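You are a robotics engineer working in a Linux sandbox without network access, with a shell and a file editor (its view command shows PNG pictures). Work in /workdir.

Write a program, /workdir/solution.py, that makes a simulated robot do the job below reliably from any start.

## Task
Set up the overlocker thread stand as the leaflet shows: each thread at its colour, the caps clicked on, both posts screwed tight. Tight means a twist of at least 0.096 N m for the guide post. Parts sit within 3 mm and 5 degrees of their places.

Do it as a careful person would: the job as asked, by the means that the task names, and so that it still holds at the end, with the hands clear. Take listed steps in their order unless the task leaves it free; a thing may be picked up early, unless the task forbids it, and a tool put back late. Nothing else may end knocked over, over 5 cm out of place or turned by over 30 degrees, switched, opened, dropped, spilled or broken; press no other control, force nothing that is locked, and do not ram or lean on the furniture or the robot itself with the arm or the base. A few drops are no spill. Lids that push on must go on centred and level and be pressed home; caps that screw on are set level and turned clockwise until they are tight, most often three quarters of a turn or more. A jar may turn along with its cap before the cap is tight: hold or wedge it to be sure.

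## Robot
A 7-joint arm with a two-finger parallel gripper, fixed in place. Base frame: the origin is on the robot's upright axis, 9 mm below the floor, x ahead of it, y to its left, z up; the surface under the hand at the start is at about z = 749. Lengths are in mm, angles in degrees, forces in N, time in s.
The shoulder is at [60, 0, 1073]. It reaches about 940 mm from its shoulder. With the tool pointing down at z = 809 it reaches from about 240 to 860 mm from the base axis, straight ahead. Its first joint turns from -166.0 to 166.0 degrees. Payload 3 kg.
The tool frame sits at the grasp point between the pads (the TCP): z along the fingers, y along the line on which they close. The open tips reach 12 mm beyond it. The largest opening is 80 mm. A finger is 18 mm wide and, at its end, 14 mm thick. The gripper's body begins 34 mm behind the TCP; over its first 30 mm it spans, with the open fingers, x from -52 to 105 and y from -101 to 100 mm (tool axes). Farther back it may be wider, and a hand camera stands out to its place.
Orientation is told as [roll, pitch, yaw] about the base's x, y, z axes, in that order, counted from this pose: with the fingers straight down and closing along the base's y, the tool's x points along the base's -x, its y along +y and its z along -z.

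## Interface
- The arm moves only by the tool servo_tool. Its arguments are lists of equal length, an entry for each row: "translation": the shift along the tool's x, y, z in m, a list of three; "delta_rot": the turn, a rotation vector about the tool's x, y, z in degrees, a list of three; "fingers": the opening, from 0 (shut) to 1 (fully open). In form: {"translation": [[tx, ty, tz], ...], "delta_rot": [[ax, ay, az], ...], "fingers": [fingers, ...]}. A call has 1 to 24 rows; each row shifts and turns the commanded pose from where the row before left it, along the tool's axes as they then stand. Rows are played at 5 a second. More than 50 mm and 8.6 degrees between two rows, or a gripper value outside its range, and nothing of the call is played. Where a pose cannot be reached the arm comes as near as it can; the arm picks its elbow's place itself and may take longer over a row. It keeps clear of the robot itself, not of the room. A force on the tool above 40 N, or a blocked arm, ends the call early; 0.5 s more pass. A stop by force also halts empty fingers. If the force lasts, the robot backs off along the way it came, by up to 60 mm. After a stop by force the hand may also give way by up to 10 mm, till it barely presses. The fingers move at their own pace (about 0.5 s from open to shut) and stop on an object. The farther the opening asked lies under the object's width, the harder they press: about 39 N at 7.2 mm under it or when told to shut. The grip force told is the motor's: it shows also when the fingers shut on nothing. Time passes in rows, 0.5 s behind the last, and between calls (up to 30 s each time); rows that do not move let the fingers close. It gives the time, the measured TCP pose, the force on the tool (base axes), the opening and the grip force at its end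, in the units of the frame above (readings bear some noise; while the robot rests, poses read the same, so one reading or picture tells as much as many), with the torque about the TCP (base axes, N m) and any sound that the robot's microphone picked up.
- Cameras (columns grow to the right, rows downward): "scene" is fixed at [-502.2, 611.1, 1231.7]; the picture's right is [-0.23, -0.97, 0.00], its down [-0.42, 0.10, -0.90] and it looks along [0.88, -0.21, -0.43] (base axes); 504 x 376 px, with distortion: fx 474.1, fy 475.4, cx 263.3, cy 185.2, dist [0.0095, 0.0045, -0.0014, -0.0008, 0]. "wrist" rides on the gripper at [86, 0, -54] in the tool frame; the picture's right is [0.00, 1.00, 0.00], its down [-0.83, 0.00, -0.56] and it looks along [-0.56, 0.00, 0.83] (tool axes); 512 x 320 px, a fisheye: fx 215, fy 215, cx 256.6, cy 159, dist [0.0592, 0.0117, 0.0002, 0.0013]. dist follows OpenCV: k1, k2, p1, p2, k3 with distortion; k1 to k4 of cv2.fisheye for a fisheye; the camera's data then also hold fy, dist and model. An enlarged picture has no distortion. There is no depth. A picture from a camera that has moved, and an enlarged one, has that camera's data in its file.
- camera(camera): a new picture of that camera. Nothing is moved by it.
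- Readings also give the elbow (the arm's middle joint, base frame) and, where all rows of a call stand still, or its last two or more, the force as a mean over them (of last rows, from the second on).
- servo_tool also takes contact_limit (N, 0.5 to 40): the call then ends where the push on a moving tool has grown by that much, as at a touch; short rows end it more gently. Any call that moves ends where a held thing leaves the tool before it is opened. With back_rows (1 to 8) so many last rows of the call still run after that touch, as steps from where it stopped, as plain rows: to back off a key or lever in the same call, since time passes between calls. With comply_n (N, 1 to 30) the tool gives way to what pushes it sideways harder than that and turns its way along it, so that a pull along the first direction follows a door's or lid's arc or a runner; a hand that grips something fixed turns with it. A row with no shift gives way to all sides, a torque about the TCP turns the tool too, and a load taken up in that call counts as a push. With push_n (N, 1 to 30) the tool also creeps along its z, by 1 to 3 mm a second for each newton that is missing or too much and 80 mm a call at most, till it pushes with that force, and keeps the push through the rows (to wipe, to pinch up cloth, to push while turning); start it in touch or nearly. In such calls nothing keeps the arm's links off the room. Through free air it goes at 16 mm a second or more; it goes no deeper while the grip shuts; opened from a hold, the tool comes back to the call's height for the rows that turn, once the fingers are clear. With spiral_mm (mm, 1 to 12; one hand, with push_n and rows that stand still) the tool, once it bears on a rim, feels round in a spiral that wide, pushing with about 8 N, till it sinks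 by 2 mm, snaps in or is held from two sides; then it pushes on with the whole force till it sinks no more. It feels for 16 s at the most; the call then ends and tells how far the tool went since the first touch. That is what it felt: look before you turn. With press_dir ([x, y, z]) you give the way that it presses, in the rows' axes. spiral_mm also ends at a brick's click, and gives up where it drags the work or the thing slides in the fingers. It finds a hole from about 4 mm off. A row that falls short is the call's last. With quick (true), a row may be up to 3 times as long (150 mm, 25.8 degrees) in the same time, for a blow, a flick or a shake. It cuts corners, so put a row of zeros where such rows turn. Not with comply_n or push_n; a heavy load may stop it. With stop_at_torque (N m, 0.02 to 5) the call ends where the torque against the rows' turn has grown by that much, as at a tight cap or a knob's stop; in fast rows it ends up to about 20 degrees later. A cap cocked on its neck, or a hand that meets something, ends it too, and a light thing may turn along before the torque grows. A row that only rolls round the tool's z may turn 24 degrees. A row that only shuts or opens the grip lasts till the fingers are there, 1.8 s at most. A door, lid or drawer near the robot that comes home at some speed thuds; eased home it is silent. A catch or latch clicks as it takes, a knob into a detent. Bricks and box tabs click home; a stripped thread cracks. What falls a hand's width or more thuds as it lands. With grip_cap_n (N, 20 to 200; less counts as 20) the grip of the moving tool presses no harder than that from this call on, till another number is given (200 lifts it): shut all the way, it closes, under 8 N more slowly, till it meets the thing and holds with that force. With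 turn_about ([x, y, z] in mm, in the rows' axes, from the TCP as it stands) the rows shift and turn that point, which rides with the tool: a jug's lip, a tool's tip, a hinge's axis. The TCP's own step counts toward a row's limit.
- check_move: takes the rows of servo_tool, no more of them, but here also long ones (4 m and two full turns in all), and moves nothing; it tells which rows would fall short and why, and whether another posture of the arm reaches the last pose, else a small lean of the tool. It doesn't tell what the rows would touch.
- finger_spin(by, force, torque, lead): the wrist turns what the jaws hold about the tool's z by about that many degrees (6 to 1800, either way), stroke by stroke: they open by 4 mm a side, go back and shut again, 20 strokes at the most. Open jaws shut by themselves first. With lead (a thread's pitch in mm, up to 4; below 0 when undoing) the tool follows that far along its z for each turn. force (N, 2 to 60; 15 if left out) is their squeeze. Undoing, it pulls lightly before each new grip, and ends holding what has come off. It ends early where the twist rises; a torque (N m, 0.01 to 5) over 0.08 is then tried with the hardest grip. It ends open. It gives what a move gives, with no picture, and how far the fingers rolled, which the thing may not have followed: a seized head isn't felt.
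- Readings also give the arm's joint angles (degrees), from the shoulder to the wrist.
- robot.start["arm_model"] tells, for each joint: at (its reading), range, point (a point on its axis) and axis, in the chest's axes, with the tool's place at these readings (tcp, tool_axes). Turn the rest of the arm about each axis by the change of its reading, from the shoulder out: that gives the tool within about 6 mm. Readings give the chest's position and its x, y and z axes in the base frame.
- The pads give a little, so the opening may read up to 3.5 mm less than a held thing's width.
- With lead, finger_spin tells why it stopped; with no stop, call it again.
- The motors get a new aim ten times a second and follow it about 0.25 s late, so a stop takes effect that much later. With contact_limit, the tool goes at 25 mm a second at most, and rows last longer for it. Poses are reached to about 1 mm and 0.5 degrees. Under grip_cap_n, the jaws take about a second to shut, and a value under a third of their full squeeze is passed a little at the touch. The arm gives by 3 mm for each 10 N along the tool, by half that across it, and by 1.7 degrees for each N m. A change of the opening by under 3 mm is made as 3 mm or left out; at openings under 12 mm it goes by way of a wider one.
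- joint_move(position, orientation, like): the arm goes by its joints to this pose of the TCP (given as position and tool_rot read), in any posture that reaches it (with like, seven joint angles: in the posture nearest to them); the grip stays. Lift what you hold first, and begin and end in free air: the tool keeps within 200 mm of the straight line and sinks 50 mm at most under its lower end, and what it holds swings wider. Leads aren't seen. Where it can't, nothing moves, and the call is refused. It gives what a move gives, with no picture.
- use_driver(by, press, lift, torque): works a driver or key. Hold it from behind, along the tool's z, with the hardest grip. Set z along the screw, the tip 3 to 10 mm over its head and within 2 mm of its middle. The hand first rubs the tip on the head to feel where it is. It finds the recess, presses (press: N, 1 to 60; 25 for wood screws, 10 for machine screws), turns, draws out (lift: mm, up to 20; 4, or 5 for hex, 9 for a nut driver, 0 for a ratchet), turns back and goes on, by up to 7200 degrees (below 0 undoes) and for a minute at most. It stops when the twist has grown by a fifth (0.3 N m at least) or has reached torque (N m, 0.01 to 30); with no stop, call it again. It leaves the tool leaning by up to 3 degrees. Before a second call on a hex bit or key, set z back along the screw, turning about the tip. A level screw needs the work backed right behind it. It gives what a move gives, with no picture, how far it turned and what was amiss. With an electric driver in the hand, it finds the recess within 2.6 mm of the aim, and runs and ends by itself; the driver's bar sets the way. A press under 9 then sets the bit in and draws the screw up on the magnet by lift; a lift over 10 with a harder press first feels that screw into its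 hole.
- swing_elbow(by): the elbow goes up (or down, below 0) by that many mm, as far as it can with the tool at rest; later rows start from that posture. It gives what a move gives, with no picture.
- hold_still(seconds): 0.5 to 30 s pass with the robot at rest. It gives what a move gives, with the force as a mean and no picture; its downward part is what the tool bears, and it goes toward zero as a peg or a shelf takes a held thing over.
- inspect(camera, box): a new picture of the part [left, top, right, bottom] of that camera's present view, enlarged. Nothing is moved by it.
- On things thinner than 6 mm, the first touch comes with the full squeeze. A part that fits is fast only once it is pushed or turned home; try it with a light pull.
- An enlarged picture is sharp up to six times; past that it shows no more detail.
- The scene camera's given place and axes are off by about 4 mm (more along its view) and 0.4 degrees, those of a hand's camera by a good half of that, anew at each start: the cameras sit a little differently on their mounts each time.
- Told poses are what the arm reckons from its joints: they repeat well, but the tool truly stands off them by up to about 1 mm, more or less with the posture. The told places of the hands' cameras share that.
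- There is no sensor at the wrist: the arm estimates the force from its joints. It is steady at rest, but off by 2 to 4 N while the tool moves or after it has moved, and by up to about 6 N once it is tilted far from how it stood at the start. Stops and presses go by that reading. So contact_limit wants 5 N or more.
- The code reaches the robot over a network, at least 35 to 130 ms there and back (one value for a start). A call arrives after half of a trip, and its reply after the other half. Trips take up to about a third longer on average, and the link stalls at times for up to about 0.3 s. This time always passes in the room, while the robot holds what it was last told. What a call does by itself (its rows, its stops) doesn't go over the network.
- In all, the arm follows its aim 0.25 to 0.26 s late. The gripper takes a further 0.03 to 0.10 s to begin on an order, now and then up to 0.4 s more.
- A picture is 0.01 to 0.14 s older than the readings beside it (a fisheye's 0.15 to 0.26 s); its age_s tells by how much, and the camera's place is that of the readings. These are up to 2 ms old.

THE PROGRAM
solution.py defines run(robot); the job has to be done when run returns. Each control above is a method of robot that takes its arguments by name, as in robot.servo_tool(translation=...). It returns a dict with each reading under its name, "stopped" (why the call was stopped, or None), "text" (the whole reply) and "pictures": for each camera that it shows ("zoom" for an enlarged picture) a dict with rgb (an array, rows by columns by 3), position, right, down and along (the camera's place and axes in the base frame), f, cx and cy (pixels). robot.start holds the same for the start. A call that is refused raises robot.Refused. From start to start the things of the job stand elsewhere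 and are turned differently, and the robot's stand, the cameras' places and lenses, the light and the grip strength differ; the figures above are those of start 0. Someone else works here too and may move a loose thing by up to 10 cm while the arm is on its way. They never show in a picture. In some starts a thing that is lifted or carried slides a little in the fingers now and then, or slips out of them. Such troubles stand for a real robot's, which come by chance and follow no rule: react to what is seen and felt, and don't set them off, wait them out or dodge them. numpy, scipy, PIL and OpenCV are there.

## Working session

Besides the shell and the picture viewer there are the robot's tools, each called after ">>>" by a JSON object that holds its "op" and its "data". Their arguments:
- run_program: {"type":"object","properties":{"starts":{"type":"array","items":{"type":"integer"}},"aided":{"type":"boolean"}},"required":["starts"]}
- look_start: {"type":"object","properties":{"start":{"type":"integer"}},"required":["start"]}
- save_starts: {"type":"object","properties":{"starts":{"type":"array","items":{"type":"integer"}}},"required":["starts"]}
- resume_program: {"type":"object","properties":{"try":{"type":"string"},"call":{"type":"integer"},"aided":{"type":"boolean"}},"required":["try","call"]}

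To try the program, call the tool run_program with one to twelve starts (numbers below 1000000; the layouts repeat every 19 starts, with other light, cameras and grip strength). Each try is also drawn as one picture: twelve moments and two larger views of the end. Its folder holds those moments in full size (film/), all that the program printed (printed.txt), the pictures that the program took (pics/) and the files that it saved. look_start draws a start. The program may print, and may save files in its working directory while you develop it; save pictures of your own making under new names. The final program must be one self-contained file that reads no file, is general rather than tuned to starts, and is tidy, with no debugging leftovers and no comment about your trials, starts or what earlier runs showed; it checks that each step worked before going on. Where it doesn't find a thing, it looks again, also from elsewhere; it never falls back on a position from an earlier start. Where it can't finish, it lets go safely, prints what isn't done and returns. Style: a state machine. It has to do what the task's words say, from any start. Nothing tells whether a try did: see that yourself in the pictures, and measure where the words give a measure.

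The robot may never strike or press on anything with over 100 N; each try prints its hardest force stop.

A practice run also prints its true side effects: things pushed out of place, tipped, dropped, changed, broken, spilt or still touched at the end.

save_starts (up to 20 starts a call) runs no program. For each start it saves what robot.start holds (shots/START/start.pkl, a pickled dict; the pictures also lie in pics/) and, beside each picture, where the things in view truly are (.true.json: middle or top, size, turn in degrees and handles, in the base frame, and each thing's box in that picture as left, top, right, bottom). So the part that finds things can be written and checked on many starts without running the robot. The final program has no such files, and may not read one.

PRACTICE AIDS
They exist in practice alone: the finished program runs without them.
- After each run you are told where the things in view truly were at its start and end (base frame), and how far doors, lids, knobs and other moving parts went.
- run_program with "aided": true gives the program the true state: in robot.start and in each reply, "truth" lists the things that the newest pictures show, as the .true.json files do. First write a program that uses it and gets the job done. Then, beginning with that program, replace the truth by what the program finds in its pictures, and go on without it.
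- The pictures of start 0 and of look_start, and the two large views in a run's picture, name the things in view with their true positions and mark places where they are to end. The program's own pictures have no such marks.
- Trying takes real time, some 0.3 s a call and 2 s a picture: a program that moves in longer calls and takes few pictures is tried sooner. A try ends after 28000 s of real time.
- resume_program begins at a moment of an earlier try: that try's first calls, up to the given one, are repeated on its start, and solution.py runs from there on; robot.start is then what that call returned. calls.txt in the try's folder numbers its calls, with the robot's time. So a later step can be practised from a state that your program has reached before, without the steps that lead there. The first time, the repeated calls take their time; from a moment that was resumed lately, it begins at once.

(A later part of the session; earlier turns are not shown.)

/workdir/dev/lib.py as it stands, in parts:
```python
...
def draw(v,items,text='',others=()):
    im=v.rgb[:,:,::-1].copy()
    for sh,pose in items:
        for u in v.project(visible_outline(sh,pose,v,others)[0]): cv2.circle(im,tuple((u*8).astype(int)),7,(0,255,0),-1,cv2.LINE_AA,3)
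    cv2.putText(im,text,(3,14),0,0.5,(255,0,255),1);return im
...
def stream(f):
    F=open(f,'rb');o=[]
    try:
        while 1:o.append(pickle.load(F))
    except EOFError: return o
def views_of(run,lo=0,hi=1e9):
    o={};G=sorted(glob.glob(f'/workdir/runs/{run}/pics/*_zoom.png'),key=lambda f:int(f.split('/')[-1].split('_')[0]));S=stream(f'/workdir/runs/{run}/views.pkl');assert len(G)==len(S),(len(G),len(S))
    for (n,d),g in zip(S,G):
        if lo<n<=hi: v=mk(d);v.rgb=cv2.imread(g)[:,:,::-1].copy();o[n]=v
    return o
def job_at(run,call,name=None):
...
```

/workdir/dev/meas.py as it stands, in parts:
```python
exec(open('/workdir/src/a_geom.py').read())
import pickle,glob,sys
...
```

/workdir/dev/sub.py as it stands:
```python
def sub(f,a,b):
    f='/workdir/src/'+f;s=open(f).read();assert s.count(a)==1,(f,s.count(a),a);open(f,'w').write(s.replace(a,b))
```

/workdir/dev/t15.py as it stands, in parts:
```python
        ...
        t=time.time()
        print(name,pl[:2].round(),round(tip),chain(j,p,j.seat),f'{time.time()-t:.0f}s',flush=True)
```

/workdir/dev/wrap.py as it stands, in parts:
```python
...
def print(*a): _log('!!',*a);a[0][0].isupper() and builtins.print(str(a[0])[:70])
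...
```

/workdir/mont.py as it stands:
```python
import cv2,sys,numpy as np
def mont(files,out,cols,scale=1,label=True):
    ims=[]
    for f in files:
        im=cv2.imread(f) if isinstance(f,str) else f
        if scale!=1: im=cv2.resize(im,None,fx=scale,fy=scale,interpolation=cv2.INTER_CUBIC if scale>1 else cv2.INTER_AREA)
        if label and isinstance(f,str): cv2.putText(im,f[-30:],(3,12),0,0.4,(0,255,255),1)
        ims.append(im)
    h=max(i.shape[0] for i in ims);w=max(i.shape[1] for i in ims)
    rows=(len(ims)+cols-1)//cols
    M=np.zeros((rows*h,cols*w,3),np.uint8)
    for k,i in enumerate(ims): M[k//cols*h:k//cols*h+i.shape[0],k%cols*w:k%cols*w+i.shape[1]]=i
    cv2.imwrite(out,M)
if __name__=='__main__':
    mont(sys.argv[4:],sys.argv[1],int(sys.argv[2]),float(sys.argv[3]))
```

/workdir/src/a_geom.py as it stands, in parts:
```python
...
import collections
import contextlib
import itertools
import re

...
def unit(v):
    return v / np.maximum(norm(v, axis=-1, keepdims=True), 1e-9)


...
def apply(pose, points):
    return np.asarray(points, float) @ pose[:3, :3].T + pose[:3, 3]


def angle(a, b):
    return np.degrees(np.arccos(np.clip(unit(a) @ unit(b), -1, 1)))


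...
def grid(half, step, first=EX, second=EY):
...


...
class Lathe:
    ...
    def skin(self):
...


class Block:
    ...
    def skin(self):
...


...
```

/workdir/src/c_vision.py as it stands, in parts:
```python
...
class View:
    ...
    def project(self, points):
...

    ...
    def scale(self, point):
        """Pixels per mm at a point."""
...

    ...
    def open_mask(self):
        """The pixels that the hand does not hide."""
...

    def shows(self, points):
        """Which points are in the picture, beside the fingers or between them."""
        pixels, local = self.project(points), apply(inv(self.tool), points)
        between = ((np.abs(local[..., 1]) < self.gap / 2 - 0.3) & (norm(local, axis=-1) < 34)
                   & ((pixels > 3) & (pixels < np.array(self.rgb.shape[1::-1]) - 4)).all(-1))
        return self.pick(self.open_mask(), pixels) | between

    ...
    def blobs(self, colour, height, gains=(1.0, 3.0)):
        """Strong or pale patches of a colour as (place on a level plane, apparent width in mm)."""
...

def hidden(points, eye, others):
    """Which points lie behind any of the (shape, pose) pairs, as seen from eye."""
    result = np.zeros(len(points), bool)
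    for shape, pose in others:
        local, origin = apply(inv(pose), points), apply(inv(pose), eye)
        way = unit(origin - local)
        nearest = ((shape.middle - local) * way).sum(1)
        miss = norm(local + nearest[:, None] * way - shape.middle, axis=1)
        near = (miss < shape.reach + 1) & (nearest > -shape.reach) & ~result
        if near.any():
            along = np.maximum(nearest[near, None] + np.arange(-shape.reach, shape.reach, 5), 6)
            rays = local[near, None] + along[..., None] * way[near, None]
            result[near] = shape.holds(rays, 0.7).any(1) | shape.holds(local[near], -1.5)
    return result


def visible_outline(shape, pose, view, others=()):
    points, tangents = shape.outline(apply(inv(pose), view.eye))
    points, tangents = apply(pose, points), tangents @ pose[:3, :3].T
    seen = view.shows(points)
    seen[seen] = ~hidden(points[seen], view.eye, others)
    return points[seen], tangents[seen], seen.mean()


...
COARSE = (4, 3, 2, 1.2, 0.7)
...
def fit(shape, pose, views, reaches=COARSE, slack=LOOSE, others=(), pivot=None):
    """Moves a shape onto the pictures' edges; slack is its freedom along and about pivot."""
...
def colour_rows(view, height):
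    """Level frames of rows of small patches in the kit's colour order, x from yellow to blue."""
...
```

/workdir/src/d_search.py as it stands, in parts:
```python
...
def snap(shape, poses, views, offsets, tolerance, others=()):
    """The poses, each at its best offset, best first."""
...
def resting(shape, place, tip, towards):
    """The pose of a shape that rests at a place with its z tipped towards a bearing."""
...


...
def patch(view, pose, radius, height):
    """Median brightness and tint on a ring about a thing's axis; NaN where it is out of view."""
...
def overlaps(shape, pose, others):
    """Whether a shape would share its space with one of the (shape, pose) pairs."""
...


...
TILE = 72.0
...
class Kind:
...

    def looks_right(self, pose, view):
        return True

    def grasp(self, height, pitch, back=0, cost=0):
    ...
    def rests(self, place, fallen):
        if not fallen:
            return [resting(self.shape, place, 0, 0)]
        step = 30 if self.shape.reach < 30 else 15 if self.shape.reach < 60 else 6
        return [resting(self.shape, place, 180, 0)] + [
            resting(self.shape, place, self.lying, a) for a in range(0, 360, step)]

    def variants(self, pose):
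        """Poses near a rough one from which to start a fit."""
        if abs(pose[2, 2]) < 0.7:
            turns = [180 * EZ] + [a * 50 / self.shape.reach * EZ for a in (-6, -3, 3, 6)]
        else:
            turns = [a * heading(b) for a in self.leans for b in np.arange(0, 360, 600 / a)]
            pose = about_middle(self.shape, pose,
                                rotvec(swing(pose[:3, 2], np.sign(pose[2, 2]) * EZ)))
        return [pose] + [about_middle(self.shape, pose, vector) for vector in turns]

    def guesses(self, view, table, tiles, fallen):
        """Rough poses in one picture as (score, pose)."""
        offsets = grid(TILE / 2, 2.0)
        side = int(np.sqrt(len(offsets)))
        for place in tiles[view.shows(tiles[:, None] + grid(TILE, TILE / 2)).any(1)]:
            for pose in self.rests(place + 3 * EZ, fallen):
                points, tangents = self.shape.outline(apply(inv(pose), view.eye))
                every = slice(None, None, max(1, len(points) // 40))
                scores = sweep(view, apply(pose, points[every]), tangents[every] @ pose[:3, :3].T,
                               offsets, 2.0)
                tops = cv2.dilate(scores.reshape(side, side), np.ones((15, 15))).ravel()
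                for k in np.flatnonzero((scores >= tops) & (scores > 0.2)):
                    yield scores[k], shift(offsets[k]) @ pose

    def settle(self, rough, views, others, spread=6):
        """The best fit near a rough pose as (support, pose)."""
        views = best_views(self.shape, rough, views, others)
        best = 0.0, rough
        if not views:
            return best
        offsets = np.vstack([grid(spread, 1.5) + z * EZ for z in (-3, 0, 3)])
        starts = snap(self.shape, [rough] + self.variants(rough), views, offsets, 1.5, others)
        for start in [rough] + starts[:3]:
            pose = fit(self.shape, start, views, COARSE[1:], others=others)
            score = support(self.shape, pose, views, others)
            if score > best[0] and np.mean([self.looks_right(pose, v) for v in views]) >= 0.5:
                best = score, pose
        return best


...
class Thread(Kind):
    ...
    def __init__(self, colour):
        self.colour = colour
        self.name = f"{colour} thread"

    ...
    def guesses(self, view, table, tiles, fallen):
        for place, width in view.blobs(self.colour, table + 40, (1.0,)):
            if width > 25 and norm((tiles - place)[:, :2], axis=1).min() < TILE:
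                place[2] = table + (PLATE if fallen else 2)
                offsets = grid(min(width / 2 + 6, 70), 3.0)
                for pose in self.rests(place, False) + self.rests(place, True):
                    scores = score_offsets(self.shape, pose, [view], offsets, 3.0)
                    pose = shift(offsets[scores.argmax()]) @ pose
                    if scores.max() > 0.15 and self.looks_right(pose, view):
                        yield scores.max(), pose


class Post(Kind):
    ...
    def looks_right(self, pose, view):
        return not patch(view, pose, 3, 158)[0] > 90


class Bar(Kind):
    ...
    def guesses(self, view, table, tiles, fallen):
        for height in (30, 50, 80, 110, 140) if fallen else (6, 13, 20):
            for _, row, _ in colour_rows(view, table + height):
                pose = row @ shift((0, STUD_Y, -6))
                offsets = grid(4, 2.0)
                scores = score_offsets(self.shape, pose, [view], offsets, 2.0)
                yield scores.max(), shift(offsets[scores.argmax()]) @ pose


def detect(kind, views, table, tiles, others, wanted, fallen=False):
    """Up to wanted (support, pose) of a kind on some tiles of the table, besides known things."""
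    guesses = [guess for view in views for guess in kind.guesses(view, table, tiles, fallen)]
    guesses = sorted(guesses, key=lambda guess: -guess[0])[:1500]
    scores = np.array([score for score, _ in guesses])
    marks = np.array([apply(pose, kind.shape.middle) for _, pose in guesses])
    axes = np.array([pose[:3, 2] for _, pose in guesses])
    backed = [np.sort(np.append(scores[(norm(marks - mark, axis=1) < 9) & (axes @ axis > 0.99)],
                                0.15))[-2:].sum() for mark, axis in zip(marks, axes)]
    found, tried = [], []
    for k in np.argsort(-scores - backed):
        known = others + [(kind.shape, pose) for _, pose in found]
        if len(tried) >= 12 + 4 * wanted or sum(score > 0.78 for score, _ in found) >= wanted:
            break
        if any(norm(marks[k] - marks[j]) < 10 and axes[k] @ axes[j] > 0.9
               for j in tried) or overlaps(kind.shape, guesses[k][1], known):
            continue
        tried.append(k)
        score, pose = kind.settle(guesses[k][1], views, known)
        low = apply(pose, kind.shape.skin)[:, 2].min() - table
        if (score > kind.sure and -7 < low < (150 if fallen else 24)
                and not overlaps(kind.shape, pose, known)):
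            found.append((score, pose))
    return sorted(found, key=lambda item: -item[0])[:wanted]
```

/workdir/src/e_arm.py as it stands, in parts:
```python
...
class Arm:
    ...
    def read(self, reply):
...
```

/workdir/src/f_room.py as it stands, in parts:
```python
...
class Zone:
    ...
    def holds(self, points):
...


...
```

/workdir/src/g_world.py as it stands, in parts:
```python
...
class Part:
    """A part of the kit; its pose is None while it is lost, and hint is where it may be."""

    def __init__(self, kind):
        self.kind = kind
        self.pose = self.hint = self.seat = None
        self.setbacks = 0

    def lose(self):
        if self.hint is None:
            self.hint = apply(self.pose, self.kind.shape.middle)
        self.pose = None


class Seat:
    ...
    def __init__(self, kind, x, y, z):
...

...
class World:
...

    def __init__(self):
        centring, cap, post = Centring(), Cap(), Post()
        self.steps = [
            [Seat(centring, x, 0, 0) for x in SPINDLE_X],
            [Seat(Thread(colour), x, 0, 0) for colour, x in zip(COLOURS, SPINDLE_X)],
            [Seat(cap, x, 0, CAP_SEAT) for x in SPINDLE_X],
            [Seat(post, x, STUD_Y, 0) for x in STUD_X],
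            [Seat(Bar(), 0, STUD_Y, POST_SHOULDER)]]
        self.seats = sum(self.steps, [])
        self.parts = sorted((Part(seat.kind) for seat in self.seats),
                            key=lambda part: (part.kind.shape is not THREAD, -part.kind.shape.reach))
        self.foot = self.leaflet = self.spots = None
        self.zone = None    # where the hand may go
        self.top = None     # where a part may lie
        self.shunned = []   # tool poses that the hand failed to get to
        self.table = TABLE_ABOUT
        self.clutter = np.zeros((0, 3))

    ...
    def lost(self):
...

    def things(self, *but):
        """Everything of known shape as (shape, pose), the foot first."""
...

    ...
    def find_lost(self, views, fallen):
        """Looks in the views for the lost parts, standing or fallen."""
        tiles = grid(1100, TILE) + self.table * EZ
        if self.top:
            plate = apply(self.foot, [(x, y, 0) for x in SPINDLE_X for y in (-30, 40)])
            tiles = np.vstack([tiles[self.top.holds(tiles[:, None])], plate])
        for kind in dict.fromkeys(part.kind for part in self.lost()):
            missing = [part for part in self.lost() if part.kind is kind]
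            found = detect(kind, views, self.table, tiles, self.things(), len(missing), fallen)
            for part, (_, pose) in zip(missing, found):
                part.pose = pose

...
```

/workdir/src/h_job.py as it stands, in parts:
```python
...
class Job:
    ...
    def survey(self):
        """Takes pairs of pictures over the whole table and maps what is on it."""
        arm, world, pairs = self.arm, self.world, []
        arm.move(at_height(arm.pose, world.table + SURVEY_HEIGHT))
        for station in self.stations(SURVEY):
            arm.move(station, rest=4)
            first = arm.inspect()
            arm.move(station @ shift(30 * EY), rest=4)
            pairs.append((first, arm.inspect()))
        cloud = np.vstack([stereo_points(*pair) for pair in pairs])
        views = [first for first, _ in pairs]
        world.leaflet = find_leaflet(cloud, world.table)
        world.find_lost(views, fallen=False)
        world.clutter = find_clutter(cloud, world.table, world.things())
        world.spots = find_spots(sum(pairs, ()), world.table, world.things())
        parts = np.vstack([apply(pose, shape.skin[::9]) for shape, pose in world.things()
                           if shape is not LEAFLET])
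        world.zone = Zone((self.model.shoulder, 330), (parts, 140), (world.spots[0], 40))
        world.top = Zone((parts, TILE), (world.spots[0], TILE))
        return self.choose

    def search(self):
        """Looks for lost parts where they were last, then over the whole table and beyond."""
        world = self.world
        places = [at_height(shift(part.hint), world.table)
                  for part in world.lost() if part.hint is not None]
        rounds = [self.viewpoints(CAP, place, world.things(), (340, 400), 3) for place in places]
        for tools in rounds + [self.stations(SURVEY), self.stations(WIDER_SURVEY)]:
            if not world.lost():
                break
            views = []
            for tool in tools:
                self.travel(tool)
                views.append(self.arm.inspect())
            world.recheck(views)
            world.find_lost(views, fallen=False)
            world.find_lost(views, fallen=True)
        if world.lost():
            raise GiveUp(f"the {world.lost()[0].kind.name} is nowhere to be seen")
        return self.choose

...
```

```bash
cd /workdir && cat > /tmp/v.py <<'E'
exec(open('/workdir/dev/lib.py').read())
run='019_start13';j=job_at(run,924,'search');w=j.world;k=w.lost()[0].kind
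V=list(views_of(run,924,973).values());print(len(V))
oth=w.things()
for b in (75,255):
    P=resting(POST,np.array([371,432,759.]),90,b)
    s,p=k.settle(P,V[:3],oth);print(b,s,p[:3,3],p[:3,2]);s,p=k.settle(P,V[3:],oth);print(b,s,p[:3,3],p[:3,2])
ims=[cv2.resize(draw(v,[],others=oth),(600,600)) for v in V[:3]]
cv2.imwrite('/tmp/m.png',np.hstack(ims));print(V[0].rgb.shape)
E
python3 /tmp/v.py
```

```text
16
75 0.0 [346.15 339.27 767.5 ] [0.26 0.97 0.  ]
75 0.0 [346.15 339.27 767.5 ] [0.26 0.97 0.  ]
255 0.2828979777146132 [386.02 532.19 769.66] [-0.2  -0.98  0.01]
255 0.0 [395.85 524.73 767.5 ] [-0.26 -0.97  0.  ]
(512, 512, 3)
```

View /tmp/m.png

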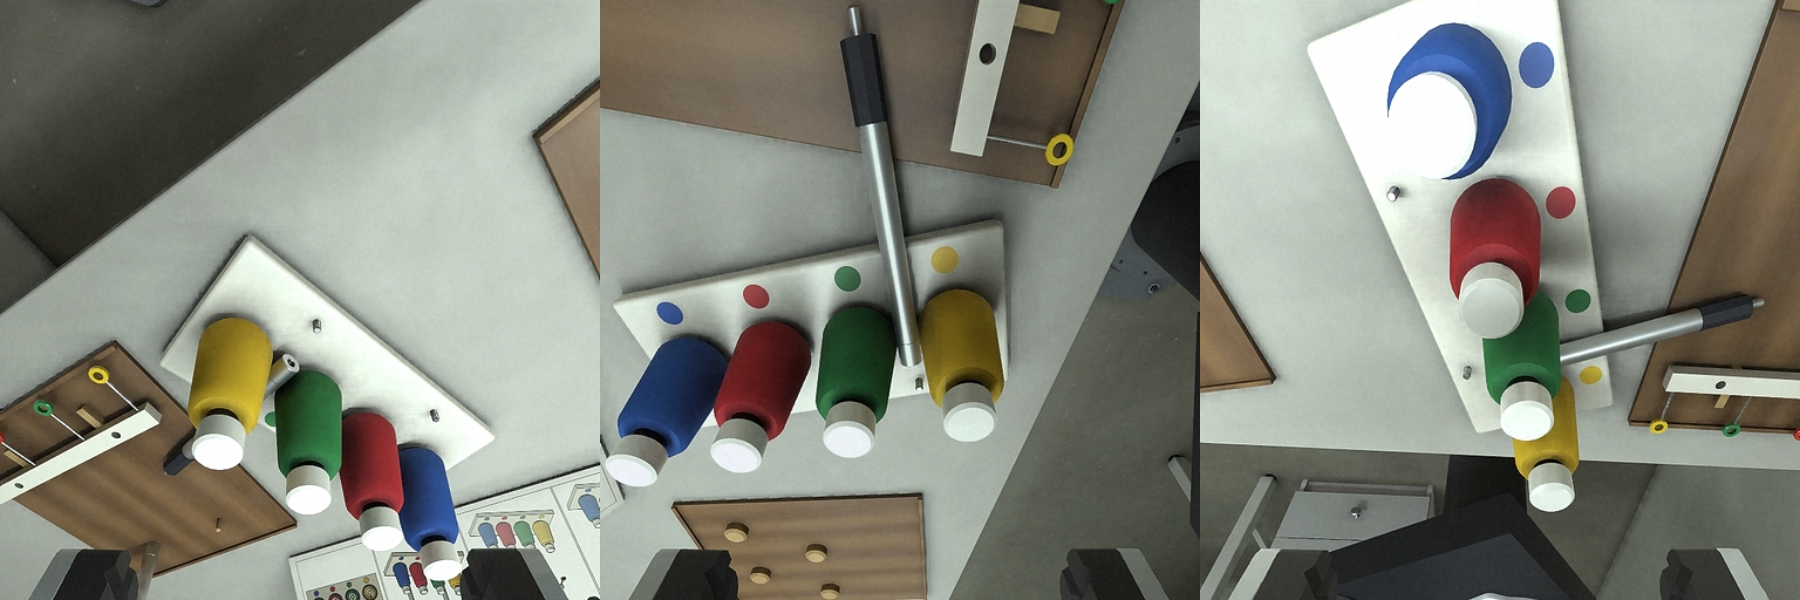

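```bash
cd /workdir && cat > dev/t16.py <<'E'
exec(open('/workdir/dev/lib.py').read())
import re
for run in sys.argv[1:]:
    S=stream(f'/workdir/runs/{run}/states.pkl');seen=set()
    for i,(n,d) in enumerate(S):
        if n!='search' or S[i-2][0]!='recover': continue
        j=job_at(run,d['call'],'search');w=j.world
        V=list(views_of(run,d['call'],S[i+1][1]['call']).values())[:3]
        if not V: continue
        p=w.lost()[0];k=p.kind
        old=[q.pose for q in w.parts if q.pose is not None]
        T=[e['parts'][e['part']][0] for m,e in S[i:] if m=='pick' and w.parts[e['part']].kind is k]
        T=[t for t in T if min(norm((t-o)[:3,3]) for o in old)>8][:2]
        t0=time.time();log=[];_d=detect
        def detect(*a,**kw):
            r=_d(*a,**kw);log.append([f"{s:.2f} t{angle(q[:3,2],EZ):.0f} e{min([norm((t-q)[:3,3]) for t in T],default=-1):.0f}" for s,q in r]);return r
        w.find_lost(V,fallen=True);detect=_d
        print(run,d['call'],k.name,T and f'true t{angle(T[0][:3,2],EZ):.0f} h{apply(T[0],k.shape.skin)[:,2].min()-w.table:.0f}',log,None if p.pose is None else apply(p.pose,k.shape.middle).round(),f'{time.time()-t0:.0f}s',flush=True)
E
cat > /tmp/e.py <<'E'
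exec(open('dev/sub.py').read())
sub('g_world.py','''        if self.top:
            plate = apply(self.foot, [(x, y, 0) for x in SPINDLE_X for y in (-30, 40)])
            tiles = np.vstack([tiles[self.top.holds(tiles[:, None])], plate])
''','''        if self.top:
            tiles = tiles[self.top.holds(tiles[:, None])]
''')
sub('g_world.py','''        """Looks in the views for the lost parts, standing or fallen."""''','''        """Looks in the views for the lost parts, upright or also fallen over."""''')
sub('g_world.py','''            found = detect(kind, views, self.table, tiles, self.things(), len(missing), fallen)''','''            found = detect(kind, views, tiles, self.things(), len(missing), fallen)''')
s=open('src/d_search.py').read()
s=s.replace('''        if not fallen:
            return [resting(self.shape, place, 0, 0)]
        step = 30 if self.shape.reach < 30 else 15 if self.shape.reach < 60 else 6
        return [resting(self.shape, place, 180, 0)] + [
            resting(self.shape, place, self.lying, a) for a in range(0, 360, step)]

    def variants(self, pose):
        """Poses near a rough one from which to start a fit."""
        if abs(pose[2, 2]) < 0.7:
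            turns = [180 * EZ] + [a * 50 / self.shape.reach * EZ for a in (-6, -3, 3, 6)]
''','''        step = 30 if self.shape.reach < 30 else 15 if self.shape.reach < 60 else 6
        over = [(180, 0)] + [(self.lying, towards) for towards in range(0, 360, step)]
        return [resting(self.shape, place, *tilt) for tilt in [(0, 0)] + over * fallen]

    def variants(self, pose, sight):
        """Poses near one that was guessed along a line of sight, from which to start a fit."""
        if abs(pose[2, 2]) < 0.7:
            turns = [180 * EZ] + [a * 50 / self.shape.reach * EZ for a in (-6, -3, 3, 6)]
            turns += [a * unit(np.cross(pose[:3, 2], sight)) for a in (-15, -10, -5, 5, 10, 15)]
''')
s=s.replace('''    def guesses(self, view, table, tiles, fallen):''','''    def guesses(self, view, tiles, fallen):''')
s=s.replace('''    def settle(self, rough, views, others, spread=6):
        """The best fit near a rough pose as (support, pose)."""''','''    def settle(self, rough, views, others, sight=EZ, lift=3):
        """The best fit as (support, pose) near a rough pose, or higher on its line of sight."""''')
s=s.replace('''        offsets = np.vstack([grid(spread, 1.5) + z * EZ for z in (-3, 0, 3)])
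        starts = snap(self.shape, [rough] + self.variants(rough), views, offsets, 1.5, others)
''','''        offsets = np.vstack([grid(6, 1.5) + z * sight / sight[2] for z in range(-3, lift + 1, 3)])
        starts = snap(self.shape, [rough] + self.variants(rough, sight), views, offsets, 1.5, others)
''')
s=s.replace('''        for place, width in view.blobs(self.colour, table + 40, (1.0,)):''','''        table = tiles[0, 2]
        for place, width in view.blobs(self.colour, table + 40, (1.0,)):''')
s=s.replace('''                place[2] = table + (PLATE if fallen else 2)''','''                place[2] = table + 2''')
s=s.replace('''self.rests(place, False) + self.rests(place, True):''','''self.rests(place, True):''')
s=s.replace('''        return not patch(view, pose, 3, 158)[0] > 90
''','''        (grip, _), (shaft, tint) = patch(view, pose, 3, 158), patch(view, pose, 3, 120)
        return not (grip > 90 or abs(pose[2, 2]) < 0.7 and (shaft < 1.4 * grip or norm(tint) > 0.3))
''')
s=s.replace('''    def variants(self, pose):
        return [about''','''    def variants(self, pose, sight):
        return [about''')
s=s.replace('''        for height in (30, 50, 80, 110, 140) if fallen else (6, 13, 20):
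            for _, row, _ in colour_rows(view, table + height):''','''        for height in (6, 13, 20) + (40, 65, 90, 115, 140) * fallen:
            for _, row, _ in colour_rows(view, tiles[0, 2] + height):''')
a=s.index('def detect(')
s=s[:a]+'''def detect(kind, views, tiles, others, wanted, fallen):
    """Up to wanted (support, pose) of a kind on some tiles of the table, besides known things."""
    guesses = [(score, pose, view) for view in views
               for score, pose in kind.guesses(view, tiles, fallen)]
    guesses = sorted(guesses, key=lambda guess: -guess[0])[:1500]
    scores = np.array([score for score, _, _ in guesses])
    marks = np.array([apply(pose, kind.shape.middle) for _, pose, _ in guesses])
    axes = np.array([pose[:3, 2] for _, pose, _ in guesses])
    backed = [np.sort(np.append(scores[(norm(marks - mark, axis=1) < 9) & (axes @ axis > 0.99)],
                                0.15))[-2:].sum() for mark, axis in zip(marks, axes)]
    found, tried = [], []
    for k in np.argsort(-scores - backed):
        _, rough, view = guesses[k]
        certain = [(kind.shape, pose) for score, pose in found if score > 0.78]
        if len(tried) >= 12 + 4 * wanted + 16 * fallen or len(certain) >= wanted:
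            break
        if any(norm(marks[k] - marks[j]) < 10 and axes[k] @ axes[j] > 0.9
               for j in tried) or overlaps(kind.shape, rough, others + certain):
            continue
        tried.append(k)
        score, pose = kind.settle(rough, views, others + certain, view.eye - marks[k], 3 + 21 * fallen)
        low = apply(pose, kind.shape.skin)[:, 2].min() - tiles[0, 2]
        score -= 0.15 * sum(norm((pose - mirage)[:3, 3]) < 15 for mirage in kind.mirages)
        if (score > kind.sure - 0.08 * fallen and -7 < low < (150 if fallen else 24)
                and not overlaps(kind.shape, pose, others)):
            found = sorted(found + [(score, pose)], key=lambda item: -item[0])
            found = [item for n, item in enumerate(found) if not overlaps(
                kind.shape, item[1], [(kind.shape, better) for _, better in found[:n]])]
    return found[:wanted]
'''
s=s.replace('''    def looks_right(self, pose, view):
        return True
''','''    def __init__(self):
        self.mirages = []       # poses at which a close look did not bear a sighting out

    def looks_right(self, pose, view):
        return True
''')
s=s.replace('''        self.colour = colour
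''','''        super().__init__()
        self.colour = colour
''')
open('src/d_search.py','w').write(s)
sub('g_world.py','''        if self.hint is None:
            self.hint = apply(self.pose, self.kind.shape.middle)
''','''        if self.hint is None:
            self.hint = apply(self.pose, self.kind.shape.middle)
        else:
            self.kind.mirages.append(self.pose)
''')
sub('g_world.py','''    """A part of the kit; its pose is None while it is lost, and hint is where it may be."""''','''    """A part of the kit; its pose is None while it is lost.

    From then until it has been seen from close by again, hint is where it was last.
    """''')
sub('h_job.py','''            world.find_lost(views, fallen=False)
            world.find_lost(views, fallen=True)''','''            world.find_lost(views, fallen=True)''')
E
python3 /tmp/e.py; python3 dev/t16.py 019_start11 019_start13 > /tmp/a.txt & python3 dev/t16.py 019_start31 019_start33 019_start9 017_start46 > /tmp/b.txt; wait; cat /tmp/a.txt /tmp/b.txt | tr -d "'"
```

```text
019_start11 131 centring cone true t0 h5 [[0.90 t0 e1]] [453. 337. 766.] 12s
019_start11 391 yellow thread true t0 h-1 [[0.90 t0 e0]] [191. 513. 789.] 1s
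019_start11 456 cap true t0 h6 [[0.84 t1 e4]] [161. 628. 757.] 14s
019_start11 669 cap true t0 h-1 [[0.80 t0 e1]] [265. 631. 751.] 15s
019_start11 796 guide post true t0 h-1 [[0.86 t0 e1]] [424. 483. 838.] 55s
019_start11 863 guide bar true t4 h6 [[0.90 t4 e1]] [412. 331. 761.] 1s
019_start13 89 centring cone true t0 h5 [[0.94 t1 e1]] [466. 385. 766.] 12s
019_start13 230 centring cone true t0 h6 [[0.95 t0 e1]] [545. 428. 767.] 11s
019_start13 336 green thread true t94 h-1 [[0.79 t94 e0]] [199. 558. 767.] 1s
019_start13 541 cap true t5 h-4 [[0.87 t180 e128]] [ 40. 560. 757.] 13s
019_start13 571 cap true t5 h-4 [[0.62 t86 e57]] [-95. 659. 762.] 21s
019_start13 730 cap true t90 h5 [[0.71 t90 e1]] [134. 492. 756.] 24s
019_start13 924 guide post true t90 h0 [[0.55 t90 e522]] [120. 608. 755.] 63s
019_start31 166 centring cone true t0 h18 [[]] None 24s
019_start31 306 green thread true t95 h7 [[0.75 t95 e1]] [231. 589. 765.] 18s
019_start31 445 cap true t90 h6 [[0.58 t81 e1]] [216. 509. 756.] 23s
019_start31 680 cap true t90 h6 [[0.72 t1 e58]] [271. 476. 744.] 23s
019_start33 128 centring cone true t0 h18 [[0.57 t109 e380]] [619. 537. 750.] 16s
019_start33 310 red thread true t95 h6 [[0.84 t95 e0]] [629. 465. 763.] 1s
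019_start33 573 cap true t180 h-0 [[0.83 t179 e0]] [382. 330. 743.] 16s
019_start9 211 centring cone true t0 h0 [[0.92 t0 e0]] [672. 116. 766.] 11s
019_start9 383 yellow thread true t94 h-1 [[0.74 t94 e0]] [811. 344. 772.] 15s
017_start46 199 centring cone true t95 h-0 [[0.91 t92 e363]] [423. 659. 771.] 15s
```

```bash
cd /workdir && sed -n 60,84p runs/019_start31/trace.txt | grep -v "CHOOSE\|elbow\|POSTURE" | cut -c1-110;  sed -n 41,64p runs/019_start33/trace.txt | grep -v "CHOOSE\|elbow\|POSTURE" | cut -c1-110; cat > /tmp/v.py <<'E'
exec(open('/workdir/dev/lib.py').read())
rows=[]
for run,c in (('019_start31',166),('019_start33',128),('017_start46',199)):
    j=job_at(run,c,'search');w=j.world;p=w.lost()[0]
    V=list(views_of(run,c,c+60).values())[:3];w.find_lost(V,True)
    rows.append(np.hstack([draw(v,[(p.kind.shape,p.pose)]*(p.pose is not None),run,w.things(p)) for v in V]))
cv2.imwrite('/tmp/m.png',np.vstack(rows))
E
python3 /tmp/v.py
```

```text
!! carry: test drop at 15/21
RECOVER c163 t258 r275 centring cone 2 
   LOSE centring cone [376.8 418.4 866.8] t2.8 [82.6 85.3 91.2 80. ]
SEARCH c166 t263 r278 centring cone 2 ['centring cone']
   detect centring cone False ['0.90 [392.5 424.5 753.1] t0.6']
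LOOK c175 t279 r291 centring cone 2 
PICK c183 t294 r302 centring cone 2 
   grasp [798.2 278.9 735.8] t0.1 cost 24 pitch 30 w 27.2 (array([29.3, -6.8,  0. ]), np.float64(-103.16115844
   probe False left [-0.  -0.2  1.2] F [ 0.1 -2.2 -0.2]
   gap 26.4 [-13.9   0.1  24.4]
CARRY c190 t306 r311 centring cone 2 
   held s0.97 moved 0.2 [-13.7   0.2  24.4] [ 28.7  -0.1 -49.6] 26.4
   foot s0.92 [ 0.  -0.2  0.2] 0.08
INSERT c195 t317 r322 centring cone 2 
   held s0.96 moved 0.4 [-13.4   0.3  24.8] [ 28.6  -0.1 -49.6] 26.4
   probe False left [-0.4  0.9 -0.3] F [ 0.4  1.1 -0.6]
   tip [0.8 0.5] -6.3 centring cone
   tip [0.8 0.5] -6.3 centring cone
   probe False left [0.  0.2 0.9] F [0.9 3.1 2. ]
   probe False left [0.1 0.3 0.3] F [0.5 3.  0. ]
VERIFY c203 t329 r336 centring cone 2 
   foot s0.80 [ 0.2  0.4 -0.2] -0.07
   rise centring cone s0.86 0.2 [ 0.2 -0.7  0.2] t0.0
!! carry: test drop at 21/29
RECOVER c125 t214 r248 centring cone 1 
   LOSE centring cone [654.3 190.  886. ] t0.3 [92.  81.4 86.  87.6]
SEARCH c128 t218 r250 centring cone 1 ['centring cone']
   detect centring cone False ['0.92 [655.1 161.2 751.1] t0.5']
LOOK c137 t232 r263 centring cone 1 
PICK c145 t247 r273 centring cone 1 
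   grasp [ 746.9 -151.8  739.2] t0.3 cost 13 pitch -15 w 26.4 (array([14.7,  1.1,  0. ]), np.float64(94.978258
   probe False left [ 0.2 -0.4  0.1] F [ 1.8 -1.4  0.9]
   gap 26.2 [ 6.7  0.4 26.5]
CARRY c152 t260 r283 centring cone 1 
   held s0.92 moved 0.4 [ 7.1  0.3 26.4] [-14.6  -0.1 -55.4] 26.2
   foot s0.87 [ 0.  -0.   0.1] -0.02
INSERT c157 t271 r294 centring cone 1 
   held s0.95 moved 0.3 [ 6.9  0.1 26.3] [-14.6  -0.1 -55.4] 26.2
   probe False left [-0.3 -0.2 -0.1] F [ 1.  -0.6 -0.8]
   tip [-0.2  0.4] -6.1 centring cone
   tip [-0.2  0.4] -6.1 centring cone
   probe False left [-0.2 -0.1 -0.3] F [ 0.6 -1.7 -0.6]
   probe False left [ 0.7 -0.3  0.5] F [ 0.8 -0.5  0.1]
VERIFY c165 t283 r305 centring cone 1 
   foot s0.94 [0.  0.3 0.1] -0.03
```

View /tmp/m.png

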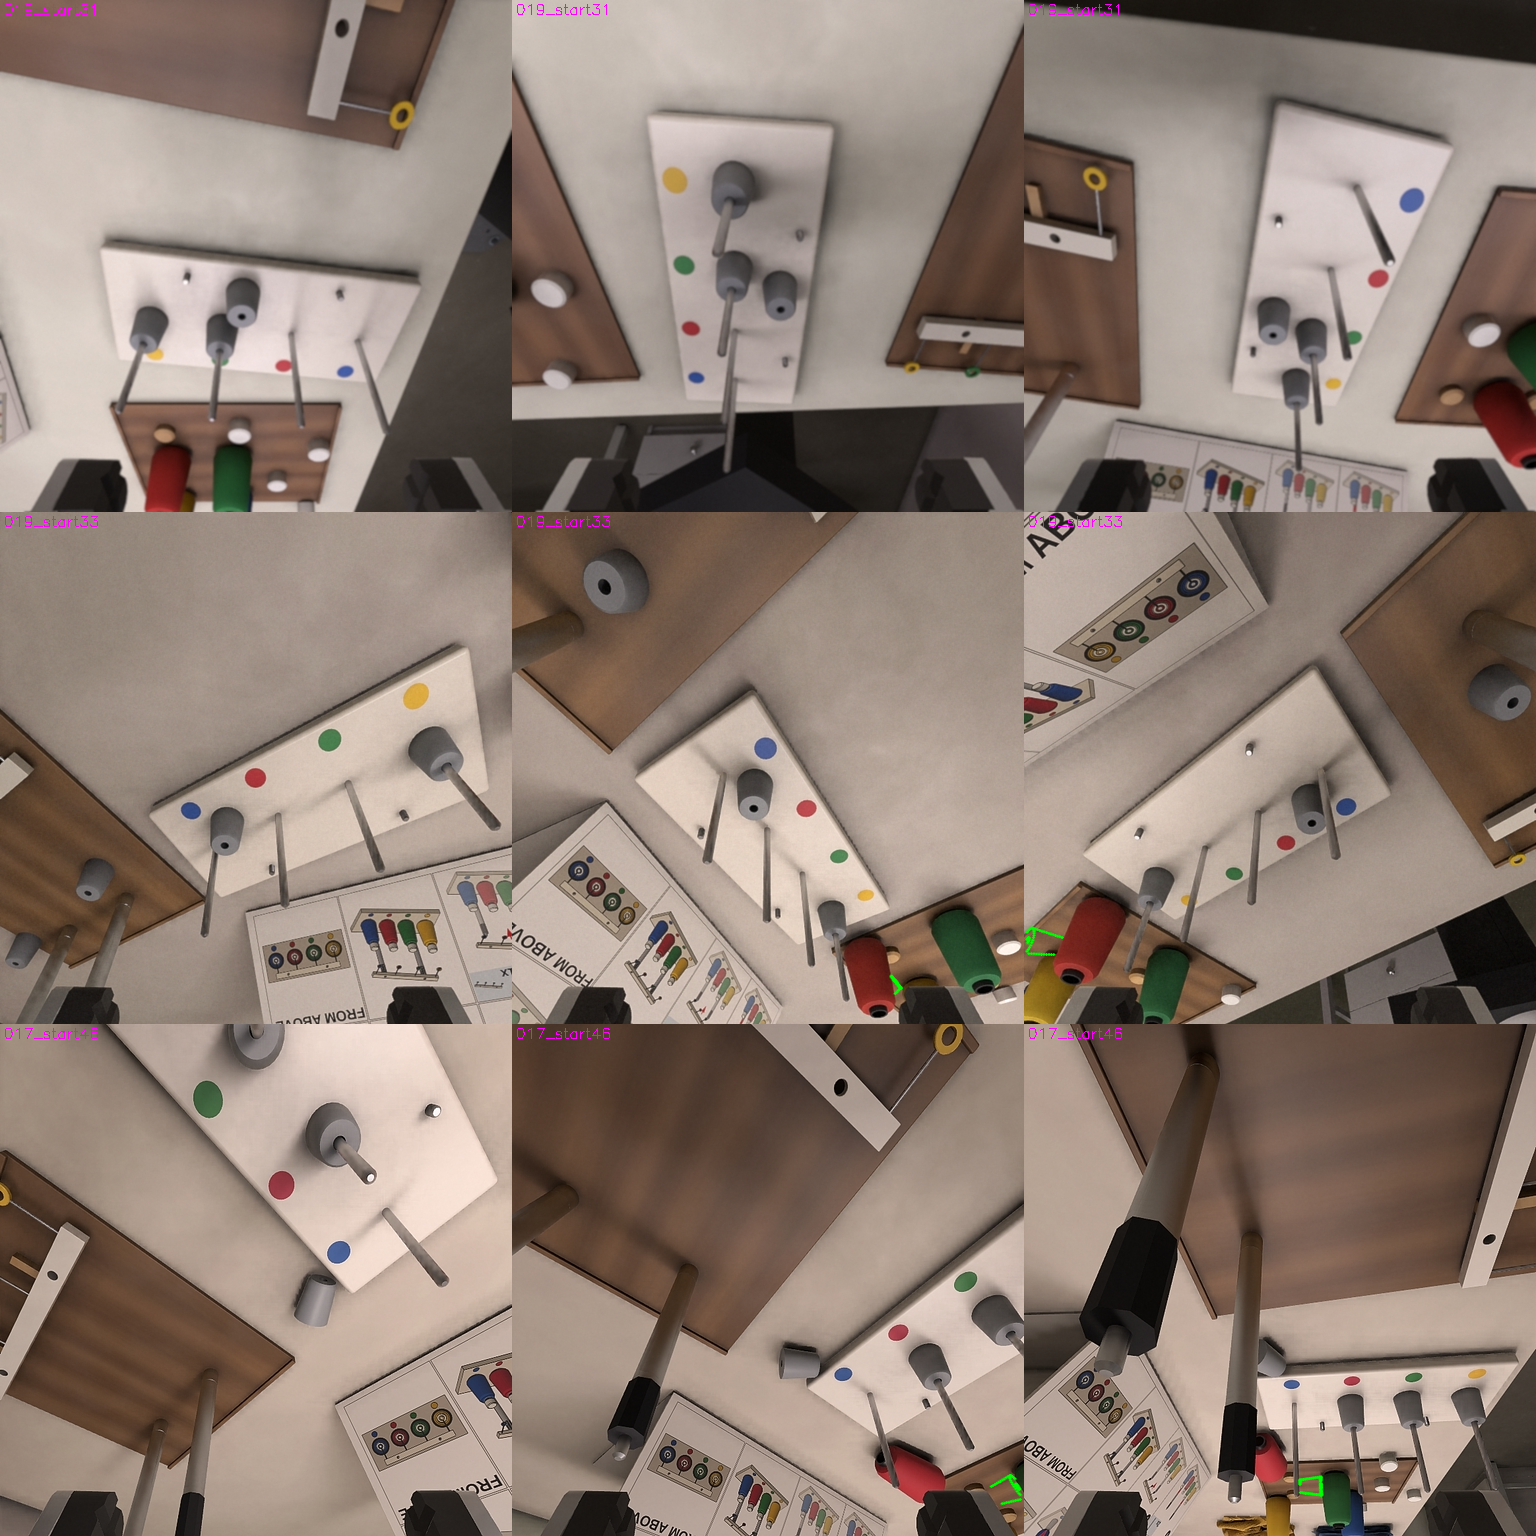

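```bash
cd /workdir && cat > /tmp/e.py <<'E'
exec(open('dev/sub.py').read())
sub('d_search.py','''               for j in tried) or overlaps(kind.shape, rough, others + certain):''','''               for j in tried) or overlaps(kind.shape, rough, others[1:] + certain):''')
E
python3 /tmp/e.py; cat > /tmp/v.py <<'E'
exec(open('/workdir/dev/lib.py').read())
for run,c,T in (('019_start31',166,(392.5,424.5,771)),('017_start46',199,(674,401,753)),('019_start13',924,(371,432,767))):
    j=job_at(run,c,'search');w=j.world;p=w.lost()[0];k=p.kind;oth=w.things()
    V=list(views_of(run,c,c+60).values())[:3]
    tiles=grid(1100,TILE)+w.table*EZ;tiles=tiles[w.top.holds(tiles[:,None])]
    G=sorted([(s,q,i) for i,v in enumerate(V) for s,q in k.guesses(v,tiles,True)],key=lambda g:-g[0]);print(run,len(G),[round(G[i][0],2) for i in (0,10,50,200)])
    n=0
    for r,(s,q,i) in enumerate(G):
        m=apply(q,k.shape.middle)
        if norm(m-T)<35:
            sc,pose=k.settle(q,V,oth,V[i].eye-m,24)
            print('  rank',r,f'{s:.2f} view',i,m.round(),q[:3,2],'->',f'{sc:.2f}',apply(pose,k.shape.middle).round(),pose[:3,2]);n+=1
            if n>4:break
E
python3 /tmp/v.py
```

```text
019_start31 1595 [np.float64(0.51), np.float64(0.43), np.float64(0.36), np.float64(0.31)]
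  rank 1 0.51 view 0 [386. 430. 756.] [0. 0. 1.] -> 0.89 [392. 424. 771.] [ 0.   -0.01  1.  ]
  rank 2 0.49 view 2 [398. 434. 756.] [0. 0. 1.] -> 0.90 [392. 424. 771.] [ 0.   -0.01  1.  ]
  rank 4 0.48 view 1 [386. 416. 756.] [0. 0. 1.] -> 0.89 [392. 424. 771.] [ 0.   -0.01  1.  ]
  rank 23 0.39 view 2 [400. 436. 752.] [ 0.5   0.86 -0.12] -> 0.43 [396. 428. 767.] [ 0.63  0.77 -0.08]
  rank 46 0.36 view 1 [386. 414. 752.] [-0.5  -0.86 -0.12] -> 0.40 [390. 421. 768.] [-0.6  -0.79 -0.08]
017_start46 2191 [np.float64(0.48), np.float64(0.41), np.float64(0.36), np.float64(0.31)]
  rank 63 0.36 view 2 [664. 390. 760.] [ 0.  0. -1.] -> 0.43 [663. 396. 755.] [ 0.12  0.33 -0.94]
  rank 65 0.35 view 0 [656. 406. 755.] [-0.86  0.5  -0.12] -> 0.77 [658. 407. 752.] [-0.94  0.33 -0.06]
  rank 69 0.35 view 2 [664. 418. 755.] [-0.86 -0.5  -0.12] -> 0.34 [656. 415. 753.] [-0.99 -0.15 -0.08]
  rank 72 0.35 view 1 [662. 414. 755.] [ 0.86 -0.5  -0.12] -> 0.77 [658. 407. 752.] [-0.94  0.34 -0.06]
  rank 75 0.35 view 1 [658. 408. 755.] [-0.86  0.5  -0.12] -> 0.77 [658. 407. 752.] [-0.94  0.33 -0.09]
019_start13 3830 [np.float64(0.48), np.float64(0.43), np.float64(0.34), np.float64(0.3)]
  rank 2 0.46 view 1 [358. 432. 755.] [-0.98  0.21  0.  ] -> 0.59 [359. 434. 767.] [-0.98  0.21  0.07]
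  rank 3 0.46 view 1 [370. 430. 755.] [ 0.98 -0.21  0.  ] -> 0.57 [370. 430. 763.] [ 0.98 -0.21 -0.06]
  rank 21 0.38 view 1 [372. 438. 755.] [ 0.95 -0.31  0.  ] -> 0.57 [373. 436. 772.] [ 0.94 -0.29 -0.18]
  rank 23 0.37 view 2 [340. 428. 755.] [-0.99  0.1   0.  ] -> 0.54 [342. 431. 758.] [-0.99  0.16 -0.01]
  rank 26 0.36 view 1 [362. 442. 755.] [-0.95  0.31  0.  ] -> 0.50 [361. 440. 757.] [-0.96  0.29 -0.01]
```

```bash
cd /workdir && cat > /tmp/e.py <<'E'
exec(open('dev/sub.py').read())
sub('a_geom.py','import contextlib\n','import contextlib\nimport copy\n')
sub('c_vision.py','''    def shows(self, points):''','''    def without(self, things):
        """This view with the given (shape, pose) pairs masked out, all but the foot's plate."""
        mask = self.open_mask().astype(np.uint8)
        for shape, pose in things:
            for solid in shape.solids[:-1] if shape is FOOT else shape.solids:
                points = apply(pose, np.vstack(list(solid.skin())))
                points = points[(points - self.eye) @ self.camera[:3, 2] > 20]
                if len(points):
                    cv2.fillConvexPoly(mask, cv2.convexHull(np.int32(self.project(points))), 0)
        view = copy.copy(self)
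        view.cache = {"open": cv2.erode(mask, np.ones((5, 5))) > 0}
        return view

    def shows(self, points):''')
sub('d_search.py','''kind.guesses(view, tiles, fallen)]''','''kind.guesses(view.without(others * fallen), tiles, fallen)]''')
sub('c_vision.py','''def hidden(points, eye, others):''','''def hidden(points, eye, others, margin=0.7):''')
sub('c_vision.py','''shape.holds(rays, 0.7)''','''shape.holds(rays, margin)''')
sub('c_vision.py','''    seen[seen] = ~hidden(points[seen], view.eye, others)''','''    seen[seen] = ~hidden(points[seen], view.eye, others, max(0.7, 1.5 / view.scale(pose[:3, 3])))''')
sub('d_search.py','''            pose = fit(self.shape, start, views, COARSE[1:], others=others)
            score =''','''            pose = fit(self.shape, start, views, COARSE[1:], others=others)
            if abs(pose[2, 2]) < 0.7:
                slides = np.arange(-0.2, 0.2, 0.01)[:, None] * self.shape.reach * pose[:3, 2]
                pose = snap(self.shape, [pose], views, slides, 1.0, others)[0]
                pose = fit(self.shape, pose, views, COARSE[2:], others=others)
            score =''')
E
python3 /tmp/e.py; sed -i 's/k.guesses(v,/k.guesses(v.without(oth),/' /tmp/v.py; python3 /tmp/v.py
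```

```text
019_start31 494 [np.float64(0.49), np.float64(0.36), np.float64(0.31), np.float64(0.25)]
  rank 0 0.49 view 2 [398. 434. 756.] [0. 0. 1.] -> 0.90 [392. 424. 771.] [ 0.   -0.01  1.  ]
  rank 1 0.48 view 1 [386. 416. 756.] [0. 0. 1.] -> 0.89 [392. 424. 771.] [ 0.   -0.01  1.  ]
  rank 2 0.45 view 0 [386. 430. 756.] [0. 0. 1.] -> 0.89 [392. 424. 771.] [ 0.   -0.01  1.  ]
  rank 4 0.39 view 2 [400. 436. 752.] [ 0.5   0.86 -0.12] -> 0.42 [395. 428. 767.] [ 0.66  0.75 -0.08]
  rank 8 0.36 view 1 [386. 414. 752.] [-0.5  -0.86 -0.12] -> 0.40 [390. 421. 768.] [-0.61 -0.79 -0.08]
017_start46 245 [np.float64(0.35), np.float64(0.32), np.float64(0.26), np.float64(0.21)]
  rank 0 0.35 view 0 [656. 406. 755.] [-0.86  0.5  -0.12] -> 0.75 [658. 407. 752.] [-0.94  0.32 -0.09]
  rank 1 0.35 view 1 [662. 414. 755.] [ 0.86 -0.5  -0.12] -> 0.77 [658. 407. 752.] [-0.94  0.33 -0.09]
  rank 2 0.35 view 1 [658. 408. 755.] [-0.86  0.5  -0.12] -> 0.76 [658. 407. 752.] [-0.94  0.33 -0.09]
  rank 9 0.32 view 1 [658. 396. 755.] [ 0.86 -0.5  -0.12] -> 0.48 [657. 406. 752.] [-0.84  0.55  0.02]
  rank 11 0.32 view 1 [658. 402. 755.] [-0.99  0.   -0.12] -> 0.74 [658. 407. 752.] [-0.94  0.32 -0.09]
019_start13 1507 [np.float64(0.41), np.float64(0.36), np.float64(0.32), np.float64(0.27)]
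  rank 0 0.41 view 1 [370. 430. 755.] [ 0.98 -0.21  0.  ] -> 0.59 [371. 433. 764.] [ 0.97 -0.25 -0.06]
  rank 4 0.38 view 1 [358. 432. 755.] [-0.98  0.21  0.  ] -> 0.59 [358. 430. 761.] [-0.98  0.19  0.02]
  rank 21 0.35 view 1 [372. 436. 755.] [ 0.95 -0.31  0.  ] -> 0.57 [371. 433. 759.] [ 0.97 -0.24 -0.04]
  rank 26 0.34 view 1 [366. 460. 755.] [0.21 0.98 0.  ] -> 0.00 [366. 460. 755.] [0.21 0.98 0.  ]
  rank 33 0.34 view 2 [372. 426. 755.] [ 0.98 -0.21  0.  ] -> 0.77 [371. 432. 767.] [ 0.97 -0.24 -0.11]
```

```bash
cd /workdir && cat > /tmp/e.py <<'E'
exec(open('dev/sub.py').read())
sub('d_search.py','''        low = apply(pose, kind.shape.skin)''','''        if 0.45 < score < 0.7:
            score, pose = kind.settle(pose, views, others + certain)
        low = apply(pose, kind.shape.skin)''')
E
python3 /tmp/e.py; cat > dev/t17.py <<'E'
# survey regression: compare with the poses found in the run
exec(open('/workdir/dev/lib.py').read())
for run in sys.argv[1:]:
    S=stream(f'/workdir/runs/{run}/states.pkl');i=[n for n,d in S].index('survey')
    j=job_at(run,0,'survey');w=j.world;after=S[i+1][1];w.leaflet=after['leaflet'];w.top=None
    V=list(views_of(run,S[i][1]['call'],after['call']).values())[::2];t=time.time()
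    sc=[];_d=detect
    def detect(*a):
        r=_d(*a);sc.extend(s for s,_ in r);return r
    w.find_lost(V,False);detect=_d
    bad=[]
    for p in w.parts:
        ref=[q for (q,_),o in zip(after['parts'],w.parts) if o.kind is p.kind and q is not None]
        if p.pose is None: bad.append(p.kind.name+' missing')
        elif min([norm((q-p.pose)[:3,3]) for q in ref],default=99)>6: bad.append(f'{p.kind.name} {p.pose[:3,3]}')
    print(run,bad,'ref missing',sum(q is None for q,_ in after['parts']),np.sort(sc)[:3],f'{time.time()-t:.0f}s',flush=True)
E
(python3 dev/t16.py 019_start11 019_start13; python3 dev/t17.py 018_start24 018_start25 018_start26 018_start46 018_start48 017_start53) > /tmp/a.txt 2>&1 & (python3 dev/t16.py 019_start31 019_start33 019_start9 017_start46;python3 dev/t17.py 019_start9 019_start11 019_start13 019_start31 019_start33 017_start55) > /tmp/b.txt 2>&1; wait; cat /tmp/a.txt /tmp/b.txt | tr -d "'"
```

```text
019_start11 131 centring cone true t0 h5 [[0.90 t0 e1]] [453. 337. 766.] 11s
019_start11 391 yellow thread true t0 h-1 [[0.90 t0 e0]] [191. 513. 789.] 1s
019_start11 456 cap true t0 h6 [[0.84 t1 e4]] [161. 628. 757.] 13s
019_start11 669 cap true t0 h-1 [[0.80 t0 e1]] [265. 631. 751.] 13s
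019_start11 796 guide post true t0 h-1 [[0.86 t0 e1]] [424. 483. 838.] 49s
019_start11 863 guide bar true t4 h6 [[0.90 t4 e1]] [412. 331. 761.] 1s
019_start13 89 centring cone true t0 h5 [[0.94 t1 e1]] [466. 385. 766.] 13s
019_start13 230 centring cone true t0 h6 [[0.95 t0 e1]] [545. 428. 767.] 13s
019_start13 336 green thread true t94 h-1 [[0.79 t94 e0]] [199. 558. 767.] 2s
019_start13 541 cap true t5 h-4 [[0.87 t180 e128]] [ 40. 560. 757.] 13s
019_start13 571 cap true t5 h-4 [[0.62 t86 e57]] [-95. 659. 762.] 25s
019_start13 730 cap true t90 h5 [[0.71 t89 e1]] [134. 492. 756.] 29s
019_start13 924 guide post true t90 h0 [[0.76 t96 e720]] [371. 432. 767.] 67s
018_start24 [] ref missing 0 [0.77 0.8  0.8 ] 42s
018_start25 [] ref missing 0 [0.66 0.76 0.77] 63s
018_start26 [cap [225.64 526.61 745.89]] ref missing 0 [0.77 0.78 0.82] 45s
018_start46 [] ref missing 0 [0.73 0.78 0.81] 48s
018_start48 [] ref missing 0 [0.72 0.77 0.78] 52s
017_start53 [] ref missing 0 [0.65 0.72 0.74] 57s
019_start31 166 centring cone true t0 h18 [[0.90 t1 e0]] [392. 424. 771.] 11s
019_start31 306 green thread true t95 h7 [[0.73 t94 e1]] [231. 590. 765.] 26s
019_start31 445 cap true t90 h6 [[0.62 t102 e19]] [216. 509. 755.] 29s
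019_start31 680 cap true t90 h6 [[0.72 t1 e58]] [271. 476. 744.] 30s
019_start33 128 centring cone true t0 h18 [[0.92 t1 e0]] [655. 161. 769.] 12s
019_start33 310 red thread true t95 h6 [[0.84 t95 e0]] [629. 465. 763.] 2s
019_start33 573 cap true t180 h-0 [[0.83 t179 e0]] [382. 330. 743.] 15s
019_start9 211 centring cone true t0 h0 [[0.92 t0 e0]] [672. 116. 766.] 11s
019_start9 383 yellow thread true t94 h-1 [[0.77 t95 e1]] [811. 344. 772.] 19s
017_start46 199 centring cone true t95 h-0 [[0.77 t95 e1]] [658. 407. 752.] 34s
019_start9 [] ref missing 0 [0.71 0.8  0.81] 46s
019_start11 [] ref missing 0 [0.76 0.77 0.77] 57s
019_start13 [] ref missing 0 [0.77 0.78 0.78] 53s
019_start31 [] ref missing 0 [0.69 0.79 0.79] 42s
019_start33 [] ref missing 0 [0.76 0.79 0.8 ] 47s
017_start55 [guide bar missing, centring cone [ 446.82 -235.08  738.16]] ref missing 1 [0.66 0.77 0.79] 49s
```

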